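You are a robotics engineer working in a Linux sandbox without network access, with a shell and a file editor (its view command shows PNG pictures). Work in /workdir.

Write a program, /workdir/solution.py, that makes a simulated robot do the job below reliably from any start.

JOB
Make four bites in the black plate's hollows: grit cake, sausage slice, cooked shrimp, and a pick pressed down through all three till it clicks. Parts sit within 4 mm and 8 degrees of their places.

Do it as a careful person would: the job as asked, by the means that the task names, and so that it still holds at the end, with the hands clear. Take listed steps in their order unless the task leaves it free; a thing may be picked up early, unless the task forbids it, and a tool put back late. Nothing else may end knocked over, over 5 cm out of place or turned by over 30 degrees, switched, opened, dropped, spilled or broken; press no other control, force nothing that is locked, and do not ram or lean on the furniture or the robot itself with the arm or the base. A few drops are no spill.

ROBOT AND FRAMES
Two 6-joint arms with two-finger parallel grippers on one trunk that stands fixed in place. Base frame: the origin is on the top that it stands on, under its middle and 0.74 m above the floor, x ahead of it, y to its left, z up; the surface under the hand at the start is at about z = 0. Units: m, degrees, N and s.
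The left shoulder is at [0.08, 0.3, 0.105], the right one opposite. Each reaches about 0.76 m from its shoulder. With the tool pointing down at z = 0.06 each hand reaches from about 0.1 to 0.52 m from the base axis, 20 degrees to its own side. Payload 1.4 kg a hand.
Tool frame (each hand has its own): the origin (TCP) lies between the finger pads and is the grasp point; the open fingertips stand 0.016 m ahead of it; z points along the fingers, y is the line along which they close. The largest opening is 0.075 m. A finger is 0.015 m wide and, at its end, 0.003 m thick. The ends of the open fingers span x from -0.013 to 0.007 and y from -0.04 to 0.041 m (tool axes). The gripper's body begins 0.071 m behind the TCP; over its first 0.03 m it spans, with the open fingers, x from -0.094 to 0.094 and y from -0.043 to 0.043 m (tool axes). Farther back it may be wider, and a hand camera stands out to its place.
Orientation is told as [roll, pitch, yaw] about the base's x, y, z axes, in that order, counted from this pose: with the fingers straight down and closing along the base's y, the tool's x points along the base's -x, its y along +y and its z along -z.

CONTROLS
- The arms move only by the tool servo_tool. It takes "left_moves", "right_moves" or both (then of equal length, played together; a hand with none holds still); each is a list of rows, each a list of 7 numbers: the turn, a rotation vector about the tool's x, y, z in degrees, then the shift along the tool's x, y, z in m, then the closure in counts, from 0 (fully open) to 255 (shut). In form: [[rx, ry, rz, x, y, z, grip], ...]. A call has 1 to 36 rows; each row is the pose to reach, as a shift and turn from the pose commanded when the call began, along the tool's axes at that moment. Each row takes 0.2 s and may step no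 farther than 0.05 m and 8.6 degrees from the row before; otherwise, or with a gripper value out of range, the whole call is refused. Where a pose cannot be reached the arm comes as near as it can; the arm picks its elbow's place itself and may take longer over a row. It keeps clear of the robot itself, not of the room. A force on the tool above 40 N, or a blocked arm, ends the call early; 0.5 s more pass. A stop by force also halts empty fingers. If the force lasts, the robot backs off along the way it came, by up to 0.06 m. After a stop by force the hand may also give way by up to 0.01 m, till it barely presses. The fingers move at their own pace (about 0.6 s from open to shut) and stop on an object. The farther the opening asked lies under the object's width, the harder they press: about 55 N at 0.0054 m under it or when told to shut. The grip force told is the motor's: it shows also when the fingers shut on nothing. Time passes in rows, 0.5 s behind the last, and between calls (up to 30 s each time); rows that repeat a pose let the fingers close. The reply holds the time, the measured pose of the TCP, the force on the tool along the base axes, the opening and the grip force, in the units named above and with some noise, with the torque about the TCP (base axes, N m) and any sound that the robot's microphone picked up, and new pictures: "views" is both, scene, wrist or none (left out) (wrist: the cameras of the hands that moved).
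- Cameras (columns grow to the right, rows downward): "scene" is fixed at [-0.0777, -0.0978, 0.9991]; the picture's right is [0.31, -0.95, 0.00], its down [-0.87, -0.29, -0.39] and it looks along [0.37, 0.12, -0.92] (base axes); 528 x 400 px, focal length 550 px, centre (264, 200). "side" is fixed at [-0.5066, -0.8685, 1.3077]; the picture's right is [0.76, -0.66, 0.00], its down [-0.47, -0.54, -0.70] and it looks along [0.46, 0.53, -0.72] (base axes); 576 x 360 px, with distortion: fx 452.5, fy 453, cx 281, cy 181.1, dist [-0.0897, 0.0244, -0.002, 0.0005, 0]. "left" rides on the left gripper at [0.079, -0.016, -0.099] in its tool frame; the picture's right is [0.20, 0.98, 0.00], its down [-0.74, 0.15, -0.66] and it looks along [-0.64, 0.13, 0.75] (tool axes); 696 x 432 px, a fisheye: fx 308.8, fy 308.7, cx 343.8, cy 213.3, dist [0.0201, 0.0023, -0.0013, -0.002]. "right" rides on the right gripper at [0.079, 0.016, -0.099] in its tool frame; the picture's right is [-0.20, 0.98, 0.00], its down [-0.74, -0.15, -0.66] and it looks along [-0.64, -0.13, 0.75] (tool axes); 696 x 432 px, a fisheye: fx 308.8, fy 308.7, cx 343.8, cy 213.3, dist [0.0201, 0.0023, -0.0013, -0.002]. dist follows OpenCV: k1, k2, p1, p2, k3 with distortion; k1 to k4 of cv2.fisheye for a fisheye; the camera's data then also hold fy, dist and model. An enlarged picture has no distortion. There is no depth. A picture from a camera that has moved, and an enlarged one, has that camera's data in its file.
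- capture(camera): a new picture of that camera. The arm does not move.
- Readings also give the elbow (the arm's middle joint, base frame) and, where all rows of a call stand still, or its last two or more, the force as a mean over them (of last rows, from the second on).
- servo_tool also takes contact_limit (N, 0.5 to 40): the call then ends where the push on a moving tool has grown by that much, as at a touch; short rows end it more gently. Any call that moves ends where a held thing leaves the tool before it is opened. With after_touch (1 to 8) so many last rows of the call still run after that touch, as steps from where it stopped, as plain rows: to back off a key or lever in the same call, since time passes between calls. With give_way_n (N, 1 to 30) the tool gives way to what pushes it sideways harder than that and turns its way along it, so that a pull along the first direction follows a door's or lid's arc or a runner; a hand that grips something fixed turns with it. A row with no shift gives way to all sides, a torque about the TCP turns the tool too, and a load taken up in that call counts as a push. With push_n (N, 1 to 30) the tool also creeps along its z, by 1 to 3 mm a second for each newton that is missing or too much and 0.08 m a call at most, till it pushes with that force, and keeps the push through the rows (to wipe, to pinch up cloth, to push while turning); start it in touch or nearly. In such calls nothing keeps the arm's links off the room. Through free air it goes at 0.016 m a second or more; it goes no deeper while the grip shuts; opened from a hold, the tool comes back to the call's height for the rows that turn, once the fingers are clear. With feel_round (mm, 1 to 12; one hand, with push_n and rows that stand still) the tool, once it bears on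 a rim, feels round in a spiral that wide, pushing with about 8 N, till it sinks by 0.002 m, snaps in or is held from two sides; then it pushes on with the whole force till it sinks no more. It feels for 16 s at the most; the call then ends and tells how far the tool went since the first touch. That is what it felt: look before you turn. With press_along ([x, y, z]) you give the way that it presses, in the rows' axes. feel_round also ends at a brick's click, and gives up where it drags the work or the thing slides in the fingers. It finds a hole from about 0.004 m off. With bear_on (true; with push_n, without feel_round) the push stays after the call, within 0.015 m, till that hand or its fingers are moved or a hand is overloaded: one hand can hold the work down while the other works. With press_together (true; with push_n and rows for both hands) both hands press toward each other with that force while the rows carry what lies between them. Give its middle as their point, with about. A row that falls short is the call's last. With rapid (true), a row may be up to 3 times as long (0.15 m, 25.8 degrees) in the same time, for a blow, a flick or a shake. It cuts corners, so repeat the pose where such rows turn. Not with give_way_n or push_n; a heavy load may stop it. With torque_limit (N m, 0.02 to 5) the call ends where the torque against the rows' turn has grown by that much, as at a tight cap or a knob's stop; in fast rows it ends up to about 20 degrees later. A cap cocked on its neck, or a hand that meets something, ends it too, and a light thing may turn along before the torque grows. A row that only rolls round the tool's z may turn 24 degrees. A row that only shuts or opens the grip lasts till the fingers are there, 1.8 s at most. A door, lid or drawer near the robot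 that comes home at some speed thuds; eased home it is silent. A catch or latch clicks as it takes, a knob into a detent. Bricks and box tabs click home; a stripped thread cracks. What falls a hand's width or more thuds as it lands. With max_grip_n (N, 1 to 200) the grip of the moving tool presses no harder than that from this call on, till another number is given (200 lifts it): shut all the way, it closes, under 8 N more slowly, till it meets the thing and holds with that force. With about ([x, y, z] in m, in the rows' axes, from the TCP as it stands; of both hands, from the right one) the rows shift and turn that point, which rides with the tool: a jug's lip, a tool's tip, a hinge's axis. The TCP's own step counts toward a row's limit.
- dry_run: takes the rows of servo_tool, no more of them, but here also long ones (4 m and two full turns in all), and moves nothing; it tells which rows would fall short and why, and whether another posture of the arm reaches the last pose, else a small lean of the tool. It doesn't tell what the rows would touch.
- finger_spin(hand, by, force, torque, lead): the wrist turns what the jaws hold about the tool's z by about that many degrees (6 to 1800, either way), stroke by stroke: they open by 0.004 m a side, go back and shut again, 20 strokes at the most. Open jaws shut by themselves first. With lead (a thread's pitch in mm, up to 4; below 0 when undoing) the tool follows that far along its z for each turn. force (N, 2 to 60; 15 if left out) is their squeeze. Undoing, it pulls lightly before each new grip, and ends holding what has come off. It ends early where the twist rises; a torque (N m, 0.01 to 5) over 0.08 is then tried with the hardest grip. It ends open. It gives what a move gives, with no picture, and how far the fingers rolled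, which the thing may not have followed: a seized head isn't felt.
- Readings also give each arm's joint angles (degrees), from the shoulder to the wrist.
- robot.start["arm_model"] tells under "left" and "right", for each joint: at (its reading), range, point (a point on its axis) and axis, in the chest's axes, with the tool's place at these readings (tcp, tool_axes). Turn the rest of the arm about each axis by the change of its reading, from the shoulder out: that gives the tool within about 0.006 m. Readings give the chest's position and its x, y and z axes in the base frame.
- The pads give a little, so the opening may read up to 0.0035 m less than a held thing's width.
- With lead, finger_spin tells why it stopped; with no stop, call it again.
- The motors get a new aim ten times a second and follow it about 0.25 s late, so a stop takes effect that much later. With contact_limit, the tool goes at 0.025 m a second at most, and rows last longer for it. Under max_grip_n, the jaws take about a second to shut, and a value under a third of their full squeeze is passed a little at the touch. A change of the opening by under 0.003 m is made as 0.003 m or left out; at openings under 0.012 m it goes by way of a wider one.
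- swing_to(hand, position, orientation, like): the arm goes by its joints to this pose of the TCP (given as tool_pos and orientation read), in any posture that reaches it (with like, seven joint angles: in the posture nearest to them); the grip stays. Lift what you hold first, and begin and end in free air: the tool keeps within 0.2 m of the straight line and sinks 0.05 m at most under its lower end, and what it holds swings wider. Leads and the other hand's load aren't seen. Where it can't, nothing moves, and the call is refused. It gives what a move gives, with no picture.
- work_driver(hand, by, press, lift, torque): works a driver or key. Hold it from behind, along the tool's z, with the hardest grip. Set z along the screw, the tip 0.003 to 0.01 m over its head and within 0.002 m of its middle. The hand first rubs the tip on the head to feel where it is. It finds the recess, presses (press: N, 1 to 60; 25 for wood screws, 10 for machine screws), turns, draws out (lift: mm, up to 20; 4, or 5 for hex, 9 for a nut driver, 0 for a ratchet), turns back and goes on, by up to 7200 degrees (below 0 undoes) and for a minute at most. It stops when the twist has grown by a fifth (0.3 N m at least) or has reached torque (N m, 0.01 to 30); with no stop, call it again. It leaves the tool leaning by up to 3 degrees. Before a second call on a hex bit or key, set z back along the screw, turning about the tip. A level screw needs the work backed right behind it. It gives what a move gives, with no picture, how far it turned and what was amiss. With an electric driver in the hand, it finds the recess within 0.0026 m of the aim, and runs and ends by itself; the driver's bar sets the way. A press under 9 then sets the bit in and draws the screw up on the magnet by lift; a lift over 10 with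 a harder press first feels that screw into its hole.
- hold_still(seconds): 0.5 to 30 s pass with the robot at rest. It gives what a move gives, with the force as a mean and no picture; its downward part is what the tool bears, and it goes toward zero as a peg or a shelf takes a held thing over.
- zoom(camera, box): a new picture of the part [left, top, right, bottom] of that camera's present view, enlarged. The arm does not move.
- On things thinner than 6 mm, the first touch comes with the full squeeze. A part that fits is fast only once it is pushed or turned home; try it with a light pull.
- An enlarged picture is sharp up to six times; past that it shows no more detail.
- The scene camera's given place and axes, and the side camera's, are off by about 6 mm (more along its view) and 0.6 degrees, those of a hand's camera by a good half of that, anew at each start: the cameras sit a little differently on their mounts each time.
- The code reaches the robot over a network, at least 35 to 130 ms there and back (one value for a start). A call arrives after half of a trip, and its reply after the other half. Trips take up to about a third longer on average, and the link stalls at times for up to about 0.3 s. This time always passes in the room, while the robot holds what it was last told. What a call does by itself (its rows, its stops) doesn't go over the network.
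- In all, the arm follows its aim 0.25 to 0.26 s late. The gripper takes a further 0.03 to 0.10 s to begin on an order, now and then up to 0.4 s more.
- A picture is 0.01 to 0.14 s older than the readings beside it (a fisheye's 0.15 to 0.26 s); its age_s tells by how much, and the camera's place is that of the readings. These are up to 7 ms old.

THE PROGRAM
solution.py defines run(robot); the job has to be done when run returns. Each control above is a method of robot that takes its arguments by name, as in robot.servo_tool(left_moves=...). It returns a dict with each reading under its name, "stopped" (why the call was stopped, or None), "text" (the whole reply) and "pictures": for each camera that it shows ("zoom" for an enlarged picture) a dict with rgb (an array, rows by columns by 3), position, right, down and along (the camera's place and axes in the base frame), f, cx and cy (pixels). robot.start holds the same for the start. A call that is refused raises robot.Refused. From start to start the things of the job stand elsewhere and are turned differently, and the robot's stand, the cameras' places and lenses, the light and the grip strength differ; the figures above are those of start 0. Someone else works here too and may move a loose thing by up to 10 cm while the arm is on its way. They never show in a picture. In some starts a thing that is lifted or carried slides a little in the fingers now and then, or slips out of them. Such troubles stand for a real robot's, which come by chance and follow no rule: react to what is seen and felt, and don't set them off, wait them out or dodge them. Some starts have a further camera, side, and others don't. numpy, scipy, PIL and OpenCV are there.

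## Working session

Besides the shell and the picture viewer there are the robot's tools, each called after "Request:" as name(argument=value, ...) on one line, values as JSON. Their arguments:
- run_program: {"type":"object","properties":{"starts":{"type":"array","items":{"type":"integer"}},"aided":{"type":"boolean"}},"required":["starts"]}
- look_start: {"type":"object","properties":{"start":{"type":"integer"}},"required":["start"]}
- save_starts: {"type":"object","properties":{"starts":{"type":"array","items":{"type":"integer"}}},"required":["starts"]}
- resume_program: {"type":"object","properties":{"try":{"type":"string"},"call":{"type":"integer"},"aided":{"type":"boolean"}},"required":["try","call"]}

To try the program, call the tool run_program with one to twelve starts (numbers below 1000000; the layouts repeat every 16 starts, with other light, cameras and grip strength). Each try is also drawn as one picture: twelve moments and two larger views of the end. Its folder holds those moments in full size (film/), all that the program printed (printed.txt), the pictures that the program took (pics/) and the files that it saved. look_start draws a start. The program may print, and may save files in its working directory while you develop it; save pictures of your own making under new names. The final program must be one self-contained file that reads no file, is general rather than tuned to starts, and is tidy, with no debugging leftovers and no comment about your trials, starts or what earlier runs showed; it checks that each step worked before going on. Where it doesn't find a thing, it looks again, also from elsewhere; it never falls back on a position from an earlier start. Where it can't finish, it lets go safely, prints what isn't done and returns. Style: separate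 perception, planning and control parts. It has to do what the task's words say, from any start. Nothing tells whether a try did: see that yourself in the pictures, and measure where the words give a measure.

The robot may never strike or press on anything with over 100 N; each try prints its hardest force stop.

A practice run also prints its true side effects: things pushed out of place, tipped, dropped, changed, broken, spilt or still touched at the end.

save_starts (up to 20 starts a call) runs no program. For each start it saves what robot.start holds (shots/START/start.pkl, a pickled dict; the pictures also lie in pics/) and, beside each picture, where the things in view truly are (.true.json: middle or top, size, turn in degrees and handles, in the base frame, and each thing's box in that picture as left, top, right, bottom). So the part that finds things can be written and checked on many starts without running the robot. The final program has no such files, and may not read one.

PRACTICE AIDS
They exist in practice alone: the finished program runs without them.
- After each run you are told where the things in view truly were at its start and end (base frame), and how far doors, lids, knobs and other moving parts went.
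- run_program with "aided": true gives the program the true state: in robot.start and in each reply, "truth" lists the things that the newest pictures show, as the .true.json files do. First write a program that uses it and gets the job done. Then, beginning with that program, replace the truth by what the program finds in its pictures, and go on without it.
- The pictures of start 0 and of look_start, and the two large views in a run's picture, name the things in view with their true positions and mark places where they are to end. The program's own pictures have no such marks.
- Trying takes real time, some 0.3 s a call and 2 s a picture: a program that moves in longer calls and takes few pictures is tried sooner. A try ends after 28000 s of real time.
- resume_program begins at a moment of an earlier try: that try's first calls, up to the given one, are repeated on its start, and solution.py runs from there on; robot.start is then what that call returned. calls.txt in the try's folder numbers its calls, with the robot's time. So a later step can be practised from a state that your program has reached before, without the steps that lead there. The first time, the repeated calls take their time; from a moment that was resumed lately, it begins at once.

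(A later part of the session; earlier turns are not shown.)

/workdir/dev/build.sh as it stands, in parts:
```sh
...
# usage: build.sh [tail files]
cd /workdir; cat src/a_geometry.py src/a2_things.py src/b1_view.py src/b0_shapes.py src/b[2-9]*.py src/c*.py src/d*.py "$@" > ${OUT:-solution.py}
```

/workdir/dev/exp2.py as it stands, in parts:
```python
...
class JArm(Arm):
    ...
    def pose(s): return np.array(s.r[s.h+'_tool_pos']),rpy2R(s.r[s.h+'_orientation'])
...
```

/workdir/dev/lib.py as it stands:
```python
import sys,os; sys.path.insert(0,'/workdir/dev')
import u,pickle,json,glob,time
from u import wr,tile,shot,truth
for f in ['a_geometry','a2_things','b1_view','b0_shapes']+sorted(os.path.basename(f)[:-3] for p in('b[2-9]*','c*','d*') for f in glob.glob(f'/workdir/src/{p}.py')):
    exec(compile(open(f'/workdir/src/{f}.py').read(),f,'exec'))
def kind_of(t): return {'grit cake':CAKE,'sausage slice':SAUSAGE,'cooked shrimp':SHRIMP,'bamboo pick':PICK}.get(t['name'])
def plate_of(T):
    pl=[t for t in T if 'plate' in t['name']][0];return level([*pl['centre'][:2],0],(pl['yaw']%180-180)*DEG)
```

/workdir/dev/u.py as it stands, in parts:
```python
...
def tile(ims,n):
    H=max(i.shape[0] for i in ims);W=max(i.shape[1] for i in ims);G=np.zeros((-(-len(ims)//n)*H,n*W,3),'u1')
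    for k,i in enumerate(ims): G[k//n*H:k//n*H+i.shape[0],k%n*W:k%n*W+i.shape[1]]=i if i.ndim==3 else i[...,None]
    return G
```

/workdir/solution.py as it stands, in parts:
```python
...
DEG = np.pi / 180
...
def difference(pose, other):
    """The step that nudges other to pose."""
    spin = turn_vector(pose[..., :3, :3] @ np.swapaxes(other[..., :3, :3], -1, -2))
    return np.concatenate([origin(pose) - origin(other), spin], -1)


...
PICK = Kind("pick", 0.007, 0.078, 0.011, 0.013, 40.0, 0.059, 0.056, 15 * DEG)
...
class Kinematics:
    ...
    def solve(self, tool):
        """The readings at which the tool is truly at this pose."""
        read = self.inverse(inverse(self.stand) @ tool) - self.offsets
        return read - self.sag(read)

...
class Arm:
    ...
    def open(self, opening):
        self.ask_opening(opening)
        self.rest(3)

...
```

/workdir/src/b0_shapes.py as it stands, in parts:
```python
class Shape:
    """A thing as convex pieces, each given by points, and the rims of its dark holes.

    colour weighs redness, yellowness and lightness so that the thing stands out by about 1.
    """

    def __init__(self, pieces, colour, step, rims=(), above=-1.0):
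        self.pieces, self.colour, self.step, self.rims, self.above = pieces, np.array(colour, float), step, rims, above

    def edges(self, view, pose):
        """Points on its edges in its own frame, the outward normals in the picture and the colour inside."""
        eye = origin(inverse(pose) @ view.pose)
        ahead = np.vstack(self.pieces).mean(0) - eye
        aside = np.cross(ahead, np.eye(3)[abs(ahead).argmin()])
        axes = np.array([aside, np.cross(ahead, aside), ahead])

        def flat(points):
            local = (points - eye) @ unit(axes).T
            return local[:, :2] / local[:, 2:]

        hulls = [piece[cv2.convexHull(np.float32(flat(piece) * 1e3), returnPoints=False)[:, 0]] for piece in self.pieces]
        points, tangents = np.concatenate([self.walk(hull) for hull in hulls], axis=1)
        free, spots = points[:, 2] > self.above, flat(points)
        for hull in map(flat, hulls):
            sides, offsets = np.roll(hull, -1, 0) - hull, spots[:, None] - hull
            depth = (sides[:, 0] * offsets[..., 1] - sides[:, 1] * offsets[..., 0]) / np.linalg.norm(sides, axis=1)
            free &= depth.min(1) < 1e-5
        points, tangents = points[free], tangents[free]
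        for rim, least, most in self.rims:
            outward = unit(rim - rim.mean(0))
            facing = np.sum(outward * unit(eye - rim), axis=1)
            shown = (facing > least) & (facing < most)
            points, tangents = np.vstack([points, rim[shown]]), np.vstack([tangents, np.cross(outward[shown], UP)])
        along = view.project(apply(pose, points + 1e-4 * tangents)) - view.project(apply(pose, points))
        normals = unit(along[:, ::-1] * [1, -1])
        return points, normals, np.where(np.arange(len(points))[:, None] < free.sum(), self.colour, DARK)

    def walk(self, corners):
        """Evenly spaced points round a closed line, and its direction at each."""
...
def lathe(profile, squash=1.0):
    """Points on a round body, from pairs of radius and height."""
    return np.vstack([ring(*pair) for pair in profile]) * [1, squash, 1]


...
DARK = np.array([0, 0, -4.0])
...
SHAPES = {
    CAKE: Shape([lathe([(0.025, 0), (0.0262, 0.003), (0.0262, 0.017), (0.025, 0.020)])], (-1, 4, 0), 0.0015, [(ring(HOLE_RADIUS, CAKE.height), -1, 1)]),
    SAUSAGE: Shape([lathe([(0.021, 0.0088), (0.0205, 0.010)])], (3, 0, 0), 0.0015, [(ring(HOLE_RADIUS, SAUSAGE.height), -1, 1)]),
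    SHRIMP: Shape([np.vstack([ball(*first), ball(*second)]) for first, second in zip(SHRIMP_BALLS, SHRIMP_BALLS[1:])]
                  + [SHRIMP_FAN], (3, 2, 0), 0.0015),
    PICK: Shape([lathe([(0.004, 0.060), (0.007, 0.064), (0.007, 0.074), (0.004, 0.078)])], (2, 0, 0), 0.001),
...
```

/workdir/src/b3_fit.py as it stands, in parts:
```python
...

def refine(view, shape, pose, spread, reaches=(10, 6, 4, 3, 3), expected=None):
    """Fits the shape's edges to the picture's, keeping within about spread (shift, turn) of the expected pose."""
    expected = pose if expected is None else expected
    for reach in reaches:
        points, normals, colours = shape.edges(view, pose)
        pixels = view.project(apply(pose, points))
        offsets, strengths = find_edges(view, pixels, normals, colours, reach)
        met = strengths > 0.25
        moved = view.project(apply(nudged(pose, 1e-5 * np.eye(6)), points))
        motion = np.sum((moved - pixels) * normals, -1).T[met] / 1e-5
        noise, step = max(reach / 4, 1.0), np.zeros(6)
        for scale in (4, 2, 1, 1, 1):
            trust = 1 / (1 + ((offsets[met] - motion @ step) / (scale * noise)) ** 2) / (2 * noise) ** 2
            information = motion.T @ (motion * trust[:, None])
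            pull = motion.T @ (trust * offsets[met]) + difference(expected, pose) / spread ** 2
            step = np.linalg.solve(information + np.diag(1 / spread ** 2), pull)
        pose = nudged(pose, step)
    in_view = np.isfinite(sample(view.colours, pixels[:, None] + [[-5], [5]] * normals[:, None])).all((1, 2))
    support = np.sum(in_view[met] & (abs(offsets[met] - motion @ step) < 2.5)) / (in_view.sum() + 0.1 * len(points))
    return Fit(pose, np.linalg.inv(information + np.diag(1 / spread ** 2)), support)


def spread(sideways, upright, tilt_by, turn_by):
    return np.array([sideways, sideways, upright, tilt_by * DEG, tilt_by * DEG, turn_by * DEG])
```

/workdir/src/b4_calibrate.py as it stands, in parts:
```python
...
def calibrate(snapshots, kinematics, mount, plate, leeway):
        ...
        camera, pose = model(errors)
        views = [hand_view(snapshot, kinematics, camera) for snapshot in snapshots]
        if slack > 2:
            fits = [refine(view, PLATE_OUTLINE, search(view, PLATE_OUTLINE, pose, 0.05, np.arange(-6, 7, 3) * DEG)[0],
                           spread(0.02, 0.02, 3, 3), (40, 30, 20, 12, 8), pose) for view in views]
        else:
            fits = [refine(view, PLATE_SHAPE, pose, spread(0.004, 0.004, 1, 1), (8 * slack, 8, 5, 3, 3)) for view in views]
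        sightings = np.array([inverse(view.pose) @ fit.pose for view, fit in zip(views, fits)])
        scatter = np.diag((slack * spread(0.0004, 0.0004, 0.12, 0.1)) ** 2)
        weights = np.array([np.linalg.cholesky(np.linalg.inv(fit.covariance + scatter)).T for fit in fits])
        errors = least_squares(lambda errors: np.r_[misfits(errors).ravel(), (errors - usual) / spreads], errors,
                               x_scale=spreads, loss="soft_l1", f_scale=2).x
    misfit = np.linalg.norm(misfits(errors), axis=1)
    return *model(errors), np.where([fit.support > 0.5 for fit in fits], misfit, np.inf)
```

View /workdir/tmp/a.png

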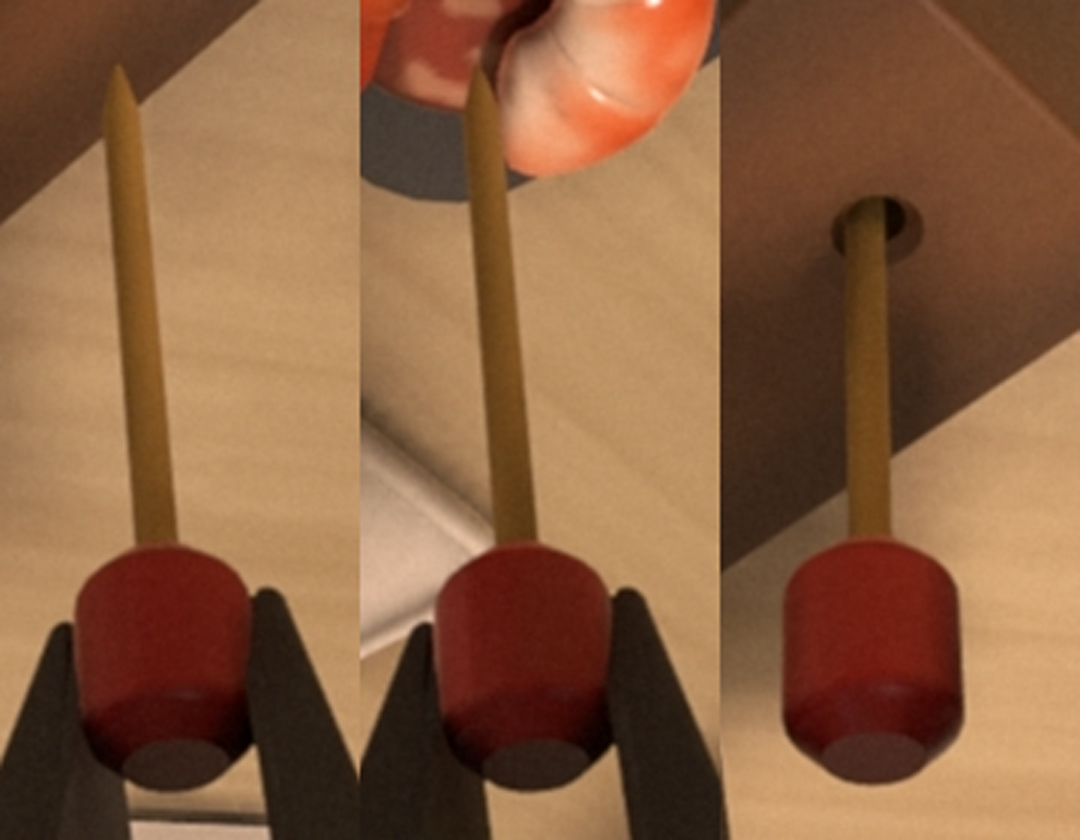

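```bash
cd /workdir; cat tmp/cal5.py | cut -c1-260; echo ----; sed -n '/^# ---- dev/,$p' runs/018_start12/solution.py | tail -n +18 | cut -c1-240; echo ---; cat tmp/fit2.py | cut -c1-240 | head -30; grep -n "snap" -r runs/*/printed.txt | head -3
```

```text
import sys; sys.path.insert(0,"/workdir/dev")
from lib import *
cv2.setNumThreads(1)
U=np.array([1e3,1e3,1e3,1/DEG,1/DEG,1/DEG]);N=int(sys.argv[1]);key=sys.argv[2];E=[];keep={}
for f in sorted(glob.glob('runs/01[78]*/log.pkl')):
  L=pickle.load(open(f,'rb'));T=L[-1]['T']
  class R: start=L[0]['start']
  pl=[t for t in T if 'plate' in t['name']][0];plate=level([*pl['centre'][:2],0],pl['yaw']*DEG)
  for h in('left','right'):
    a=Arm(R,h);K=a.kinematics;Z=[l for l in L[2:-1] if l['h']==h];sn=lambda l,key='zoom':Snapshot(l[key],l['angles']-BACKLASH*l['way'],0.075)
    S=[sn(l,key) for l in Z if l['tag']=='plate'][:N];t0=time.time();M,sup=find_mount(S,a.mount)
    M,P,mis=calibrate(S,K,M,plate,0.0005);e=[]
    keep[f,h]=(K.offsets,K.stand,M)
    for l in Z:
        k=kind_of({'name':l['tag']})
        if k not in(CAKE,SAUSAGE):continue
        true=level([*l['p'][:2],0]);v=hand_view(sn(l),K,M);p,m=search(v,SHAPES[k],true,0.02);ft=refine(v,SHAPES[k],p,spread(.01,.01,.1,.1));f2=refine(v,SHAPES[k],p,spread(.01,.0001,.1,.1))
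        if ft.support>0.5: e.append([k is CAKE,*(difference(ft.pose,true)*U)[:3],*(difference(f2.pose,true)*U)[:2]])
    E+=e;e=np.array(e or [[0]*6]);print(f[9:16],h[0],'%.2f %.1fs'%(sup,time.time()-t0),mis.round(1),e.mean(0)[1:].round(1),e.std(0)[1:].round(1))
E=np.array(E)
for k in(1,0): e=E[E[:,0]==k,1:];print(e.mean(0).round(2),e.std(0).round(2),abs(e).max(0).round(2))
if N==12: pickle.dump(keep,open('tmp/calibs.pkl','wb'))
----
def gripR(yaw,lean): return turn([0,0,yaw*DEG])@turn([0,-lean*DEG,0])@FINGERS_DOWN
def run(robot):
    robot=Spy(robot);rng=np.random.default_rng(0)
    A={h:Arm(robot,h) for h in('left','right')};bases=[a.kinematics.base for a in A.values()]
    T=list({(t['name'],tuple(t['centre'])):t for t in robot.truth}.values())
    LOG.append(dict(tag='start',start=robot.start))
    for a in A.values():
        K=a.kinematics;up=a.angles.copy();up[1:4]=parked(K)[1:4]
        a.travel([a.angles,*raised(K,a.angles,0.07),up,parked(K)])
    pic=robot.capture(camera='scene')['pictures']['scene'];LOG.append(dict(tag='scene',pic=pic,truth=robot.truth));LOG[-1]['more']=[];LOG[-1]['fing']=[]
    for az in(150,40,100):
        for a in A.values(): a.travel([a.angles,parked(a.kinematics,az*DEG)])
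        LOG[-1]['more'].append((az,[a.angles for a in A.values()],robot.capture(camera='scene')['pictures']['scene'],robot.capture(camera='side')['pictures']['side'] if 'side' in robot.start['pictures'] else None,{h:robot.capture(camera=h)[
    for h,a in A.items():
        for op in(0.013,0.039,0.055,0.075):
            a.open(op);LOG[-1]['fing'].append((h,a.opening,a.angles,robot.capture(camera=h)['pictures'][h],robot.zoom(camera=h,box=[200,20,500,320])['pictures']['zoom']))
    T=list({(t['name'],tuple(t['centre'])):t for t in T+robot.truth}.values())
    v=View(pic);top=TopView(v,0.0);card,cs=find_card(top);card=card if origin(card)[0]>0.3 else level([0.55,0.2,0]);print('card',origin(card),cs)
    pl=[t for t in T if 'plate' in t['name']][0];plate=level([*pl['centre'][:2],0],pl['yaw']*DEG)
    pr=[block(card@frame([0.01,0,0],turn([0,CARD_LEAN,0])),0.04,CARD_WIDTH+0.04,CARD_LENGTH),block(card@frame([WALL_BEHIND_CARD+0.5,0,0]),1,3,1)]
    pr+=[post(frame([*t['centre'][:2],0]),0.075 if 'pick' in t['name'] else 0.035,t['foot_top_z'][1]+0.02) for t in T]
    pr+=[block(card@frame([0,0.7,0]),0.45,0.45,0.1)]
    for h,a in A.items():
        K=a.kinematics;sp=Space(K,pr+robot_prisms(bases,K.base))
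        jobs=[('plate',apply(plate,[rng.uniform(-.12,.12),0,0.012]),rng.uniform(0.07,0.16)) for _ in range(12)]
        parts=[t for t in T if 'plate' not in t['name'] and np.hypot(*(t['centre']-K.base)[:2])<0.5]
        parts.sort(key=lambda t:np.arctan2(*(t['centre']-K.base)[1::-1]))
        jobs+=[(t['name'],np.array([*t['centre'][:2],t['foot_top_z'][1]]),d) for t in parts for d in(0.075,0.055)]
        for k,(name,p,d) in enumerate(jobs):
            az=np.arctan2(*(p-K.base)[1::-1])/DEG
            Rs=np.array([turn([0,0,az*DEG])@turn([0,-rng.uniform(-10,30)*DEG,0])@turn([rng.uniform(-1,1)*(20 if name=='plate' else 0)*DEG,0,0])@gripR(rng.uniform(-90,90),0) for _ in range(40)])
            Q=K.solve(frame(p-d*Rs[:,:,2],Rs));room,_=sp.rate(Q,0.075);ok=np.flatnonzero(room>0.99)
            if not len(ok): continue
            route=plan_route(sp,a.angles,Q[ok[0]],0.075)
            if route is None: continue
            try: a.travel(route)
            except Setback as e: print(e);continue
            rep=robot.last
            LOG.append(dict(tag=name,h=h,p=p,angles=a.angles,way=a.way.copy(),reply=rep,fish=robot.capture(camera=h)['pictures'][h],zoom=robot.zoom(camera=h,box=[200,20,500,320])['pictures']['zoom']))
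            T=list({(t['name'],tuple(t['centre'])):t for t in T+robot.truth}.values())
        a.travel(plan_route(sp,a.angles,parked(K),0.075))
    LOG.append(dict(tag='truth',T=T));save();print(len(LOG),robot.clock)
---
import sys; sys.path.insert(0,'/workdir/dev')
from u import *
from scipy.optimize import least_squares
np.set_printoptions(suppress=True,linewidth=200)
O=pickle.load(open('tmp/fit1.pkl','rb'));st=pickle.load(open('shots/0/start.pkl','rb'))
LG=pickle.load(open('runs/004_start0/log.pkl','rb'))
for h in('left','right'):
    K=Kin(st,h);D=[]
    for hh,r,x,n in O:
        if hh!=h or n<160:continue
        q=np.radians(r[h+'_joint angles'])[J];p,R,_=K.fk(q);tp=np.array(r[h+'_tool_pos']);tR=rpy2R(r[h+'_orientation'])
        pic=r['pictures'][h];Rc=np.c_[pic['right'],pic['down'],pic['along']]
        print('fk-err',((p-tp)*1e3).round(1),Rot.from_matrix(R@tR.T).as_rotvec(degrees=True).round(2),'cam in tool',(tR.T@(pic['position']-tp)*1e3).round(1))
        D.append((q,tp,tR,pic['position'],Rc,x))
    def f(z):
        res=[]
        for q,tp,tR,pc,Rc,x in D:
            p0,R0_,_=K.fk(q);p1,R1,_=K.fk(q+z[:6]);dR=R1@R0_.T
            c=p1+dR@(pc-p0+tR@z[6:9]);rv=Rot.from_matrix(dR).as_rotvec()+tR@z[9:12]
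            c=c+np.r_[z[12:14],0]+np.cross([0,0,z[14]],c-[.274,.011,0]);rv=rv+[0,0,z[14]]
            # compare at a point on the plate
            la=Rc[:,2]*0.15
            res.append(np.r_[(c-pc-x[3:]+np.cross(rv-x[:3],la))/0.0005,(rv-x[:3])/np.radians(0.25)])
        return np.r_[np.ravel(res),z[:6]/np.radians(2),z[6:9]/0.003,z[9:12]/np.radians(.3),z[12:14]/0.0005,z[14]/np.radians(.3)]
    s=least_squares(f,np.zeros(15),x_scale=0.01);z=s.x
    print(h,'dq',np.degrees(z[:6]).round(2),'mount',(z[6:9]*1e3).round(1),np.degrees(z[9:12]).round(2),(z[12:14]*1e3).round(1),np.degrees(z[14]).round(2))
    print((s.fun[:6*len(D)].reshape(-1,6)*[.5,.5,.5,.25,.25,.25]).round(2))
    q=D[0][0];print('tcp shift',((K.fk(q+z[:6])[0]-K.fk(q)[0])*1e3).round(1))
runs/010_start0/printed.txt:4:  !! rows ['heard: snap'] None
```

```bash
cd /workdir; export OMP_NUM_THREADS=1; cp -r src tmp/src_ctx4; python - <<'E'
p='src/b0_shapes.py';s=open(p).read()
s=s.replace("""    colour weighs redness, yellowness and lightness so that the thing stands out by about 1.
""","""    colour weighs redness, yellowness and lightness so that the thing, or each piece, stands out by about 1.
""")
s=s.replace("""        self.pieces, self.colour, self.step, self.rims, self.above = pieces, np.array(colour, float), step, rims, above
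""","""        self.pieces, self.step, self.rims, self.above = pieces, step, rims, above
        self.colours = np.broadcast_to(colour, (len(pieces), 3))
""")
s=s.replace("""        points, tangents = np.concatenate([self.walk(hull) for hull in hulls], axis=1)
""","""        walks = [self.walk(hull) for hull in hulls]
        points, tangents = np.concatenate(walks, axis=1)
        colours = np.repeat(self.colours, [len(walk[0]) for walk in walks], axis=0)
""")
s=s.replace("""        points, tangents = points[free], tangents[free]
""","""        points, tangents, colours = points[free], tangents[free], colours[free]
""")
s=s.replace("""        return points, normals, np.where(np.arange(len(points))[:, None] < free.sum(), self.colour, DARK)
""","""        return points, normals, np.vstack([colours, np.tile(DARK, (len(points) - len(colours), 1))])
""")
s+="""PICK_SHAFT = lathe([(0.0004, 0), (0.002, 0.009), (0.002, 0.061)])
HELD_SHAPES = {**SHAPES, PICK: Shape([*SHAPES[PICK].pieces, PICK_SHAFT], [(2, 0, 0), (-1, 2.5, 0)], 0.001)}
"""
open(p,'w').write(s)

p='src/b3_fit.py';s=open(p).read()
s=s.replace('''def refine(view, shape, pose, spread, reaches=(10, 6, 4, 3, 3), expected=None):
    """Fits the shape's edges to the picture's, keeping within about spread (shift, turn) of the expected pose."""
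    expected = pose if expected is None else expected
''','''def refine(view, shape, pose, doubt, reaches=(10, 6, 4, 3, 3), expected=None):
    """Fits the shape's edges to the picture's; doubt is the covariance of the expected pose."""
    expected, known = pose if expected is None else expected, np.linalg.inv(doubt)
''')
s=s.replace("""            information = motion.T @ (motion * trust[:, None])
            pull = motion.T @ (trust * offsets[met]) + difference(expected, pose) / spread ** 2
            step = np.linalg.solve(information + np.diag(1 / spread ** 2), pull)
""","""            information = motion.T @ (motion * trust[:, None]) + known
            step = np.linalg.solve(information, motion.T @ (trust * offsets[met]) + known @ difference(expected, pose))
""")
s=s.replace("np.linalg.inv(information + np.diag(1 / spread ** 2)), support)","np.linalg.inv(information), support)")
s=s.replace('''    return np.array([sideways, sideways, upright, tilt_by * DEG, tilt_by * DEG, turn_by * DEG])
''','''    """A pose's covariance, from lengths and degrees."""
    return np.diag([sideways, sideways, upright, tilt_by * DEG, tilt_by * DEG, turn_by * DEG]) ** 2
''')
open(p,'w').write(s)
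p='src/b4_calibrate.py';s=open(p).read()
s=s.replace("scatter = np.diag((slack * spread(0.0004, 0.0004, 0.12, 0.1)) ** 2)","scatter = slack ** 2 * spread(0.0004, 0.0004, 0.12, 0.1)")
open(p,'w').write(s)
E
(python tmp/cal5.py 7 fish > tmp/o1.txt 2>&1 & python tmp/cal5.py 7 zoom > tmp/o2.txt 2>&1; wait); tail -8 tmp/o1.txt; tail -8 tmp/o2.txt; sed -n '/^# ---- dev/,$p' runs/010_start0/solution.py | head -0; grep -n "heard" -B3 -A12 runs/010_start0/printed.txt | cut -c1-200 | head -20; tail -32 runs/010_start0/solution.py | cut -c1-220
```

```text
start15 l 0.84 1.8s [0.8 1.3 1.3 1.4 0.7 1.1 1.6] [-0.6  1.4 -0.4 -0.7  1.3] [0.7 1.2 0.5 0.8 1.1]
start15 r 0.83 1.3s [0.7 1.  0.7 1.2 0.8 1.3 0.7] [0. 0. 0. 0. 0.] [0. 0. 0. 0. 0.]
start2/ l 0.84 1.9s [1.6 1.3 1.  1.2 1.9 1.2 2.6] [ 0.8  0.4 -0.3  0.7  0.5] [0.8 0.6 0.5 1.  0.6]
start2/ r 0.83 1.5s [0.8 0.7 0.8 1.  0.6 0.7 0.8] [0.1 0.6 0.1 0.1 0.7] [0.5 0.4 0.5 0.6 0.5]
start4/ l 0.83 1.7s [1.6 1.  1.1 2.2 1.3 0.7 2.1] [-1.8  0.4 -0.3 -1.9  0.5] [0.6 1.6 0.3 0.7 1.6]
start4/ r 0.83 1.6s [2.  0.5 1.3 1.5 1.1 0.4 2.3] [-1.  -0.8  0.  -1.  -0.9] [1.8 0.7 0.2 1.8 0.7]
[-0.83  0.6  -0.28 -0.9   0.59] [1.2  1.23 0.56 1.22 1.23] [3.9  3.04 2.75 3.98 3.17]
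[-0.57  0.15 -0.47 -0.7   0.2 ] [1.23 0.96 0.55 1.25 0.96] [4.04 3.54 1.79 4.04 3.82]
start15 l 0.84 1.9s [0.8 1.5 1.3 1.4 1.  1.  1.1] [-0.4  1.   0.1 -0.4  1. ] [0.6 0.9 0.4 0.6 0.9]
start15 r 0.84 1.4s [0.7 1.2 0.8 1.  0.8 1.4 0.6] [0. 0. 0. 0. 0.] [0. 0. 0. 0. 0.]
start2/ l 0.84 1.9s [1.7 1.4 1.4 1.3 1.8 1.4 2.7] [ 0.9  0.4 -0.2  0.8  0.4] [0.9 0.5 0.4 1.  0.6]
start2/ r 0.84 1.6s [0.9 0.8 0.9 1.3 0.8 0.8 1.2] [-0.2  0.8  0.4 -0.   0.9] [0.4 0.4 0.4 0.6 0.5]
start4/ l 0.84 1.8s [1.9 1.3 1.1 1.9 1.4 0.8 1.7] [-1.9  0.  -0.  -1.9  0. ] [0.6 1.3 0.3 0.6 1.3]
start4/ r 0.84 1.7s [2.  0.5 2.4 1.6 0.7 0.8 2.1] [-0.8 -0.8 -0.2 -0.9 -0.9] [1.6 0.7 0.2 1.7 0.8]
[-0.66  0.37  0.03 -0.65  0.37] [1.09 1.02 0.49 1.09 1.05] [2.85 2.34 1.9  3.02 2.54]
[-0.5   0.04 -0.3  -0.61  0.09] [1.04 0.84 0.43 1.07 0.87] [3.07 2.76 1.45 3.03 3.05]
1-   in pick [0.28, 0.129, 0.051] -83.0 1 [0.012, 0.091] tcp [0.2785 0.1334 0.089 ] F [2.6, 3.7, 0.8] 0.0125 27.2
2-3 141.2 [-1.66, -3.88, 1.73] dq [-0.09  1.19  0.88  0.64 -0.15 -0.07] err [-0.3  0.3 -1.4] [ 0.  -0.1 -0. ]
3-   in pick [0.28, 0.129, 0.051] -83.0 1 [0.012, 0.09] tcp [0.2794 0.1327 0.0876] F [-2.6, -5.2, 1.1] 0.0125 27.7
4:  !! rows ['heard: snap'] None
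5-6 142.8 [2.32, 4.44, 8.25] dq [-0.11  1.76  1.53  0.97 -0.25 -0.18] err [-0.3 -0.2 -2.9] [-0.  -0.1 -0.1]
6-   in pick [0.28, 0.128, 0.05] -83.0 1 [0.011, 0.089] tcp [0.2794 0.1321 0.0861] F [1.4, 3.1, 8.5] 0.0125 27.0
7-9 144.5 [1.03, 2.39, 9.58] dq [-0.07  2.52  2.14  1.32 -0.21 -0.18] err [-0.2 -0.5 -3.2] [ 0.1 -0.  -0.1]
8-   in pick [0.28, 0.128, 0.05] -83.0 0 [0.011, 0.089] tcp [0.2794 0.1318 0.0858] F [1.5, 1.7, 9.7] 0.0125 27.8
9-12 146.1 [2.26, 4.92, 12.76] dq [-0.08  3.64  1.78  2.38 -0.24 -0.21] err [-0.5 -0.9 -3.7] [ 0.3 -0.1 -0.1]
10-   in pick [0.279, 0.128, 0.05] -83.0 0 [0.011, 0.089] tcp [0.2791 0.1314 0.0853] F [1.4, 3.3, 12.3] 0.0125 27.0
11-15 147.8 [-1.06, -1.45, 11.19] dq [-0.05  4.43  2.03  2.7  -0.16 -0.21] err [-0.7 -1.3 -4.5] [ 0.1  0.  -0.1]
12-   in pick [0.279, 0.128, 0.05] -83.0 0 [0.011, 0.089] tcp [0.2789 0.131  0.0845] F [-1.0, -3.3, 10.8] 0.0125 28.1
13-18 149.4 [-1.75, -3.01, 11.68] dq [-0.02  4.89  2.7   2.75 -0.15 -0.22] err [-0.5 -1.2 -6.3] [-0.1  0.2 -0.1]
14-   in pick [0.28, 0.128, 0.05] -79.0 0 [0.011, 0.089] tcp [0.2791 0.131  0.0827] F [-2.8, -5.0, 11.2] 0.0125 26.8
15-21 151.1 [-0.94, -2.19, 15.72] dq [-0.08  5.45  3.68  2.59 -0.13 -0.2 ] err [-1.  -0.7 -6.9] [-0.1  0.2  0. ]
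16-   in pick [0.28, 0.128, 0.05] -79.0 0 [0.011, 0.089] tcp [0.2786 0.1315 0.0821] F [-2.0, -4.7, 14.9] 0.0125 26.9
    A.jgo(np.r_[g[:2],0.10],R,g=int((0.0749-open_w)/0.0002955));A.lin(g+[0,0,0.035],R,0.02);A.settle(g+[0,0,0.035],R);A.thing(name,src,'look')
    A.lin(g,R);A.settle(g,R);A.thing(name,src,'down')
    A.grip(0,n=8,max_grip_n=force);A.thing(name,src,'shut')
    A.lin(np.r_[g[:2],0.09],R,0.012);t=A.thing(name,A.true()[0],'lifted')
    R=grip_R(yaw1,lean);g=dst+[0,0,tcp_h]
    A.jgo(np.r_[g[:2],0.10],R);t=A.thing(name,A.true()[0],'over')
    for hv in(0.025,0.008,0.005):
        p=A.true()[0]+dst+[0,0,half+hv]-t['centre'];A.lin(p,R);A.settle(p,R);t=A.thing(name,A.true()[0],'hover')
    A.zoom(A.h,[200,20,500,320])
    p=A.true()[0]+dst+[0,0,half-0.001]-t['centre'];A.lin(p,R,0.003);A.thing(name,p,'set')
    A.grip(open_w,n=4);A.thing(name,p,'open')
    A.lin(np.r_[p[:2],0.09],R,0.012);return A.thing(name,p,'after')
def run(robot):
  try:
    if 'arm_model' not in robot.start: robot.start['arm_model']=pickle.load(open('/workdir/shots/0/start.pkl','rb'))['arm_model']
    A=JArm(robot,'right');A.__class__=CArm;A.dq=DQ['right'];A.g=255
    L=pickle.load(open('/workdir/runs/008_start0/log.pkl','rb'))
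    l=[l for l in L if l['r'].get('clock')==robot.start['clock']][0];A.p=l['p'];A.R=l['R']
    H=np.array([0.2797,0.128,0]);A.thing('pick',H+[0,0,.05],'in')
    p0,R0_=A.pose();p0=p0+[0.0012,-0.001,0];KS=np.array([80,150,70,40,20,10.])
    corr=np.zeros(3);cr=np.zeros(3)
    for F in(3,6,9,12,15,18,21,24,27,30,33):
        p,R=A.pose()
        if F>3:
            corr[:2]+=0.6*(p0-p)[:2];cr+=0.4*turn_vector(R0_@R.T)
        q=A.K.inverse(np.r_[p0[:2],p[2]-0.001]+corr,turn(cr)@R0_);tau=A.K.jacobian(q)[:3].T@[0,0,-F]
        qc=q+tau/KS+np.clip(tau/0.5,-1,1)*BAND
        a=A.qc();r=A.jrows([a+(qc-a)*t for t in(.33,.66,1,1,1)])
        print(F,r['clock'],r['right_mean force'],'dq',np.degrees(A.qc()-A.q()).round(2),'err',((A.pose()[0]-p0)*1e3).round(1),np.degrees(turn_vector(A.pose()[1]@R0_.T)).round(1));A.thing('pick',H+[0,0,.05],'in')
        if 'click' in r['text']: print(r['text']);print(r.keys());break
    A.zoom('right',[200,20,500,320])
  finally: save()
```

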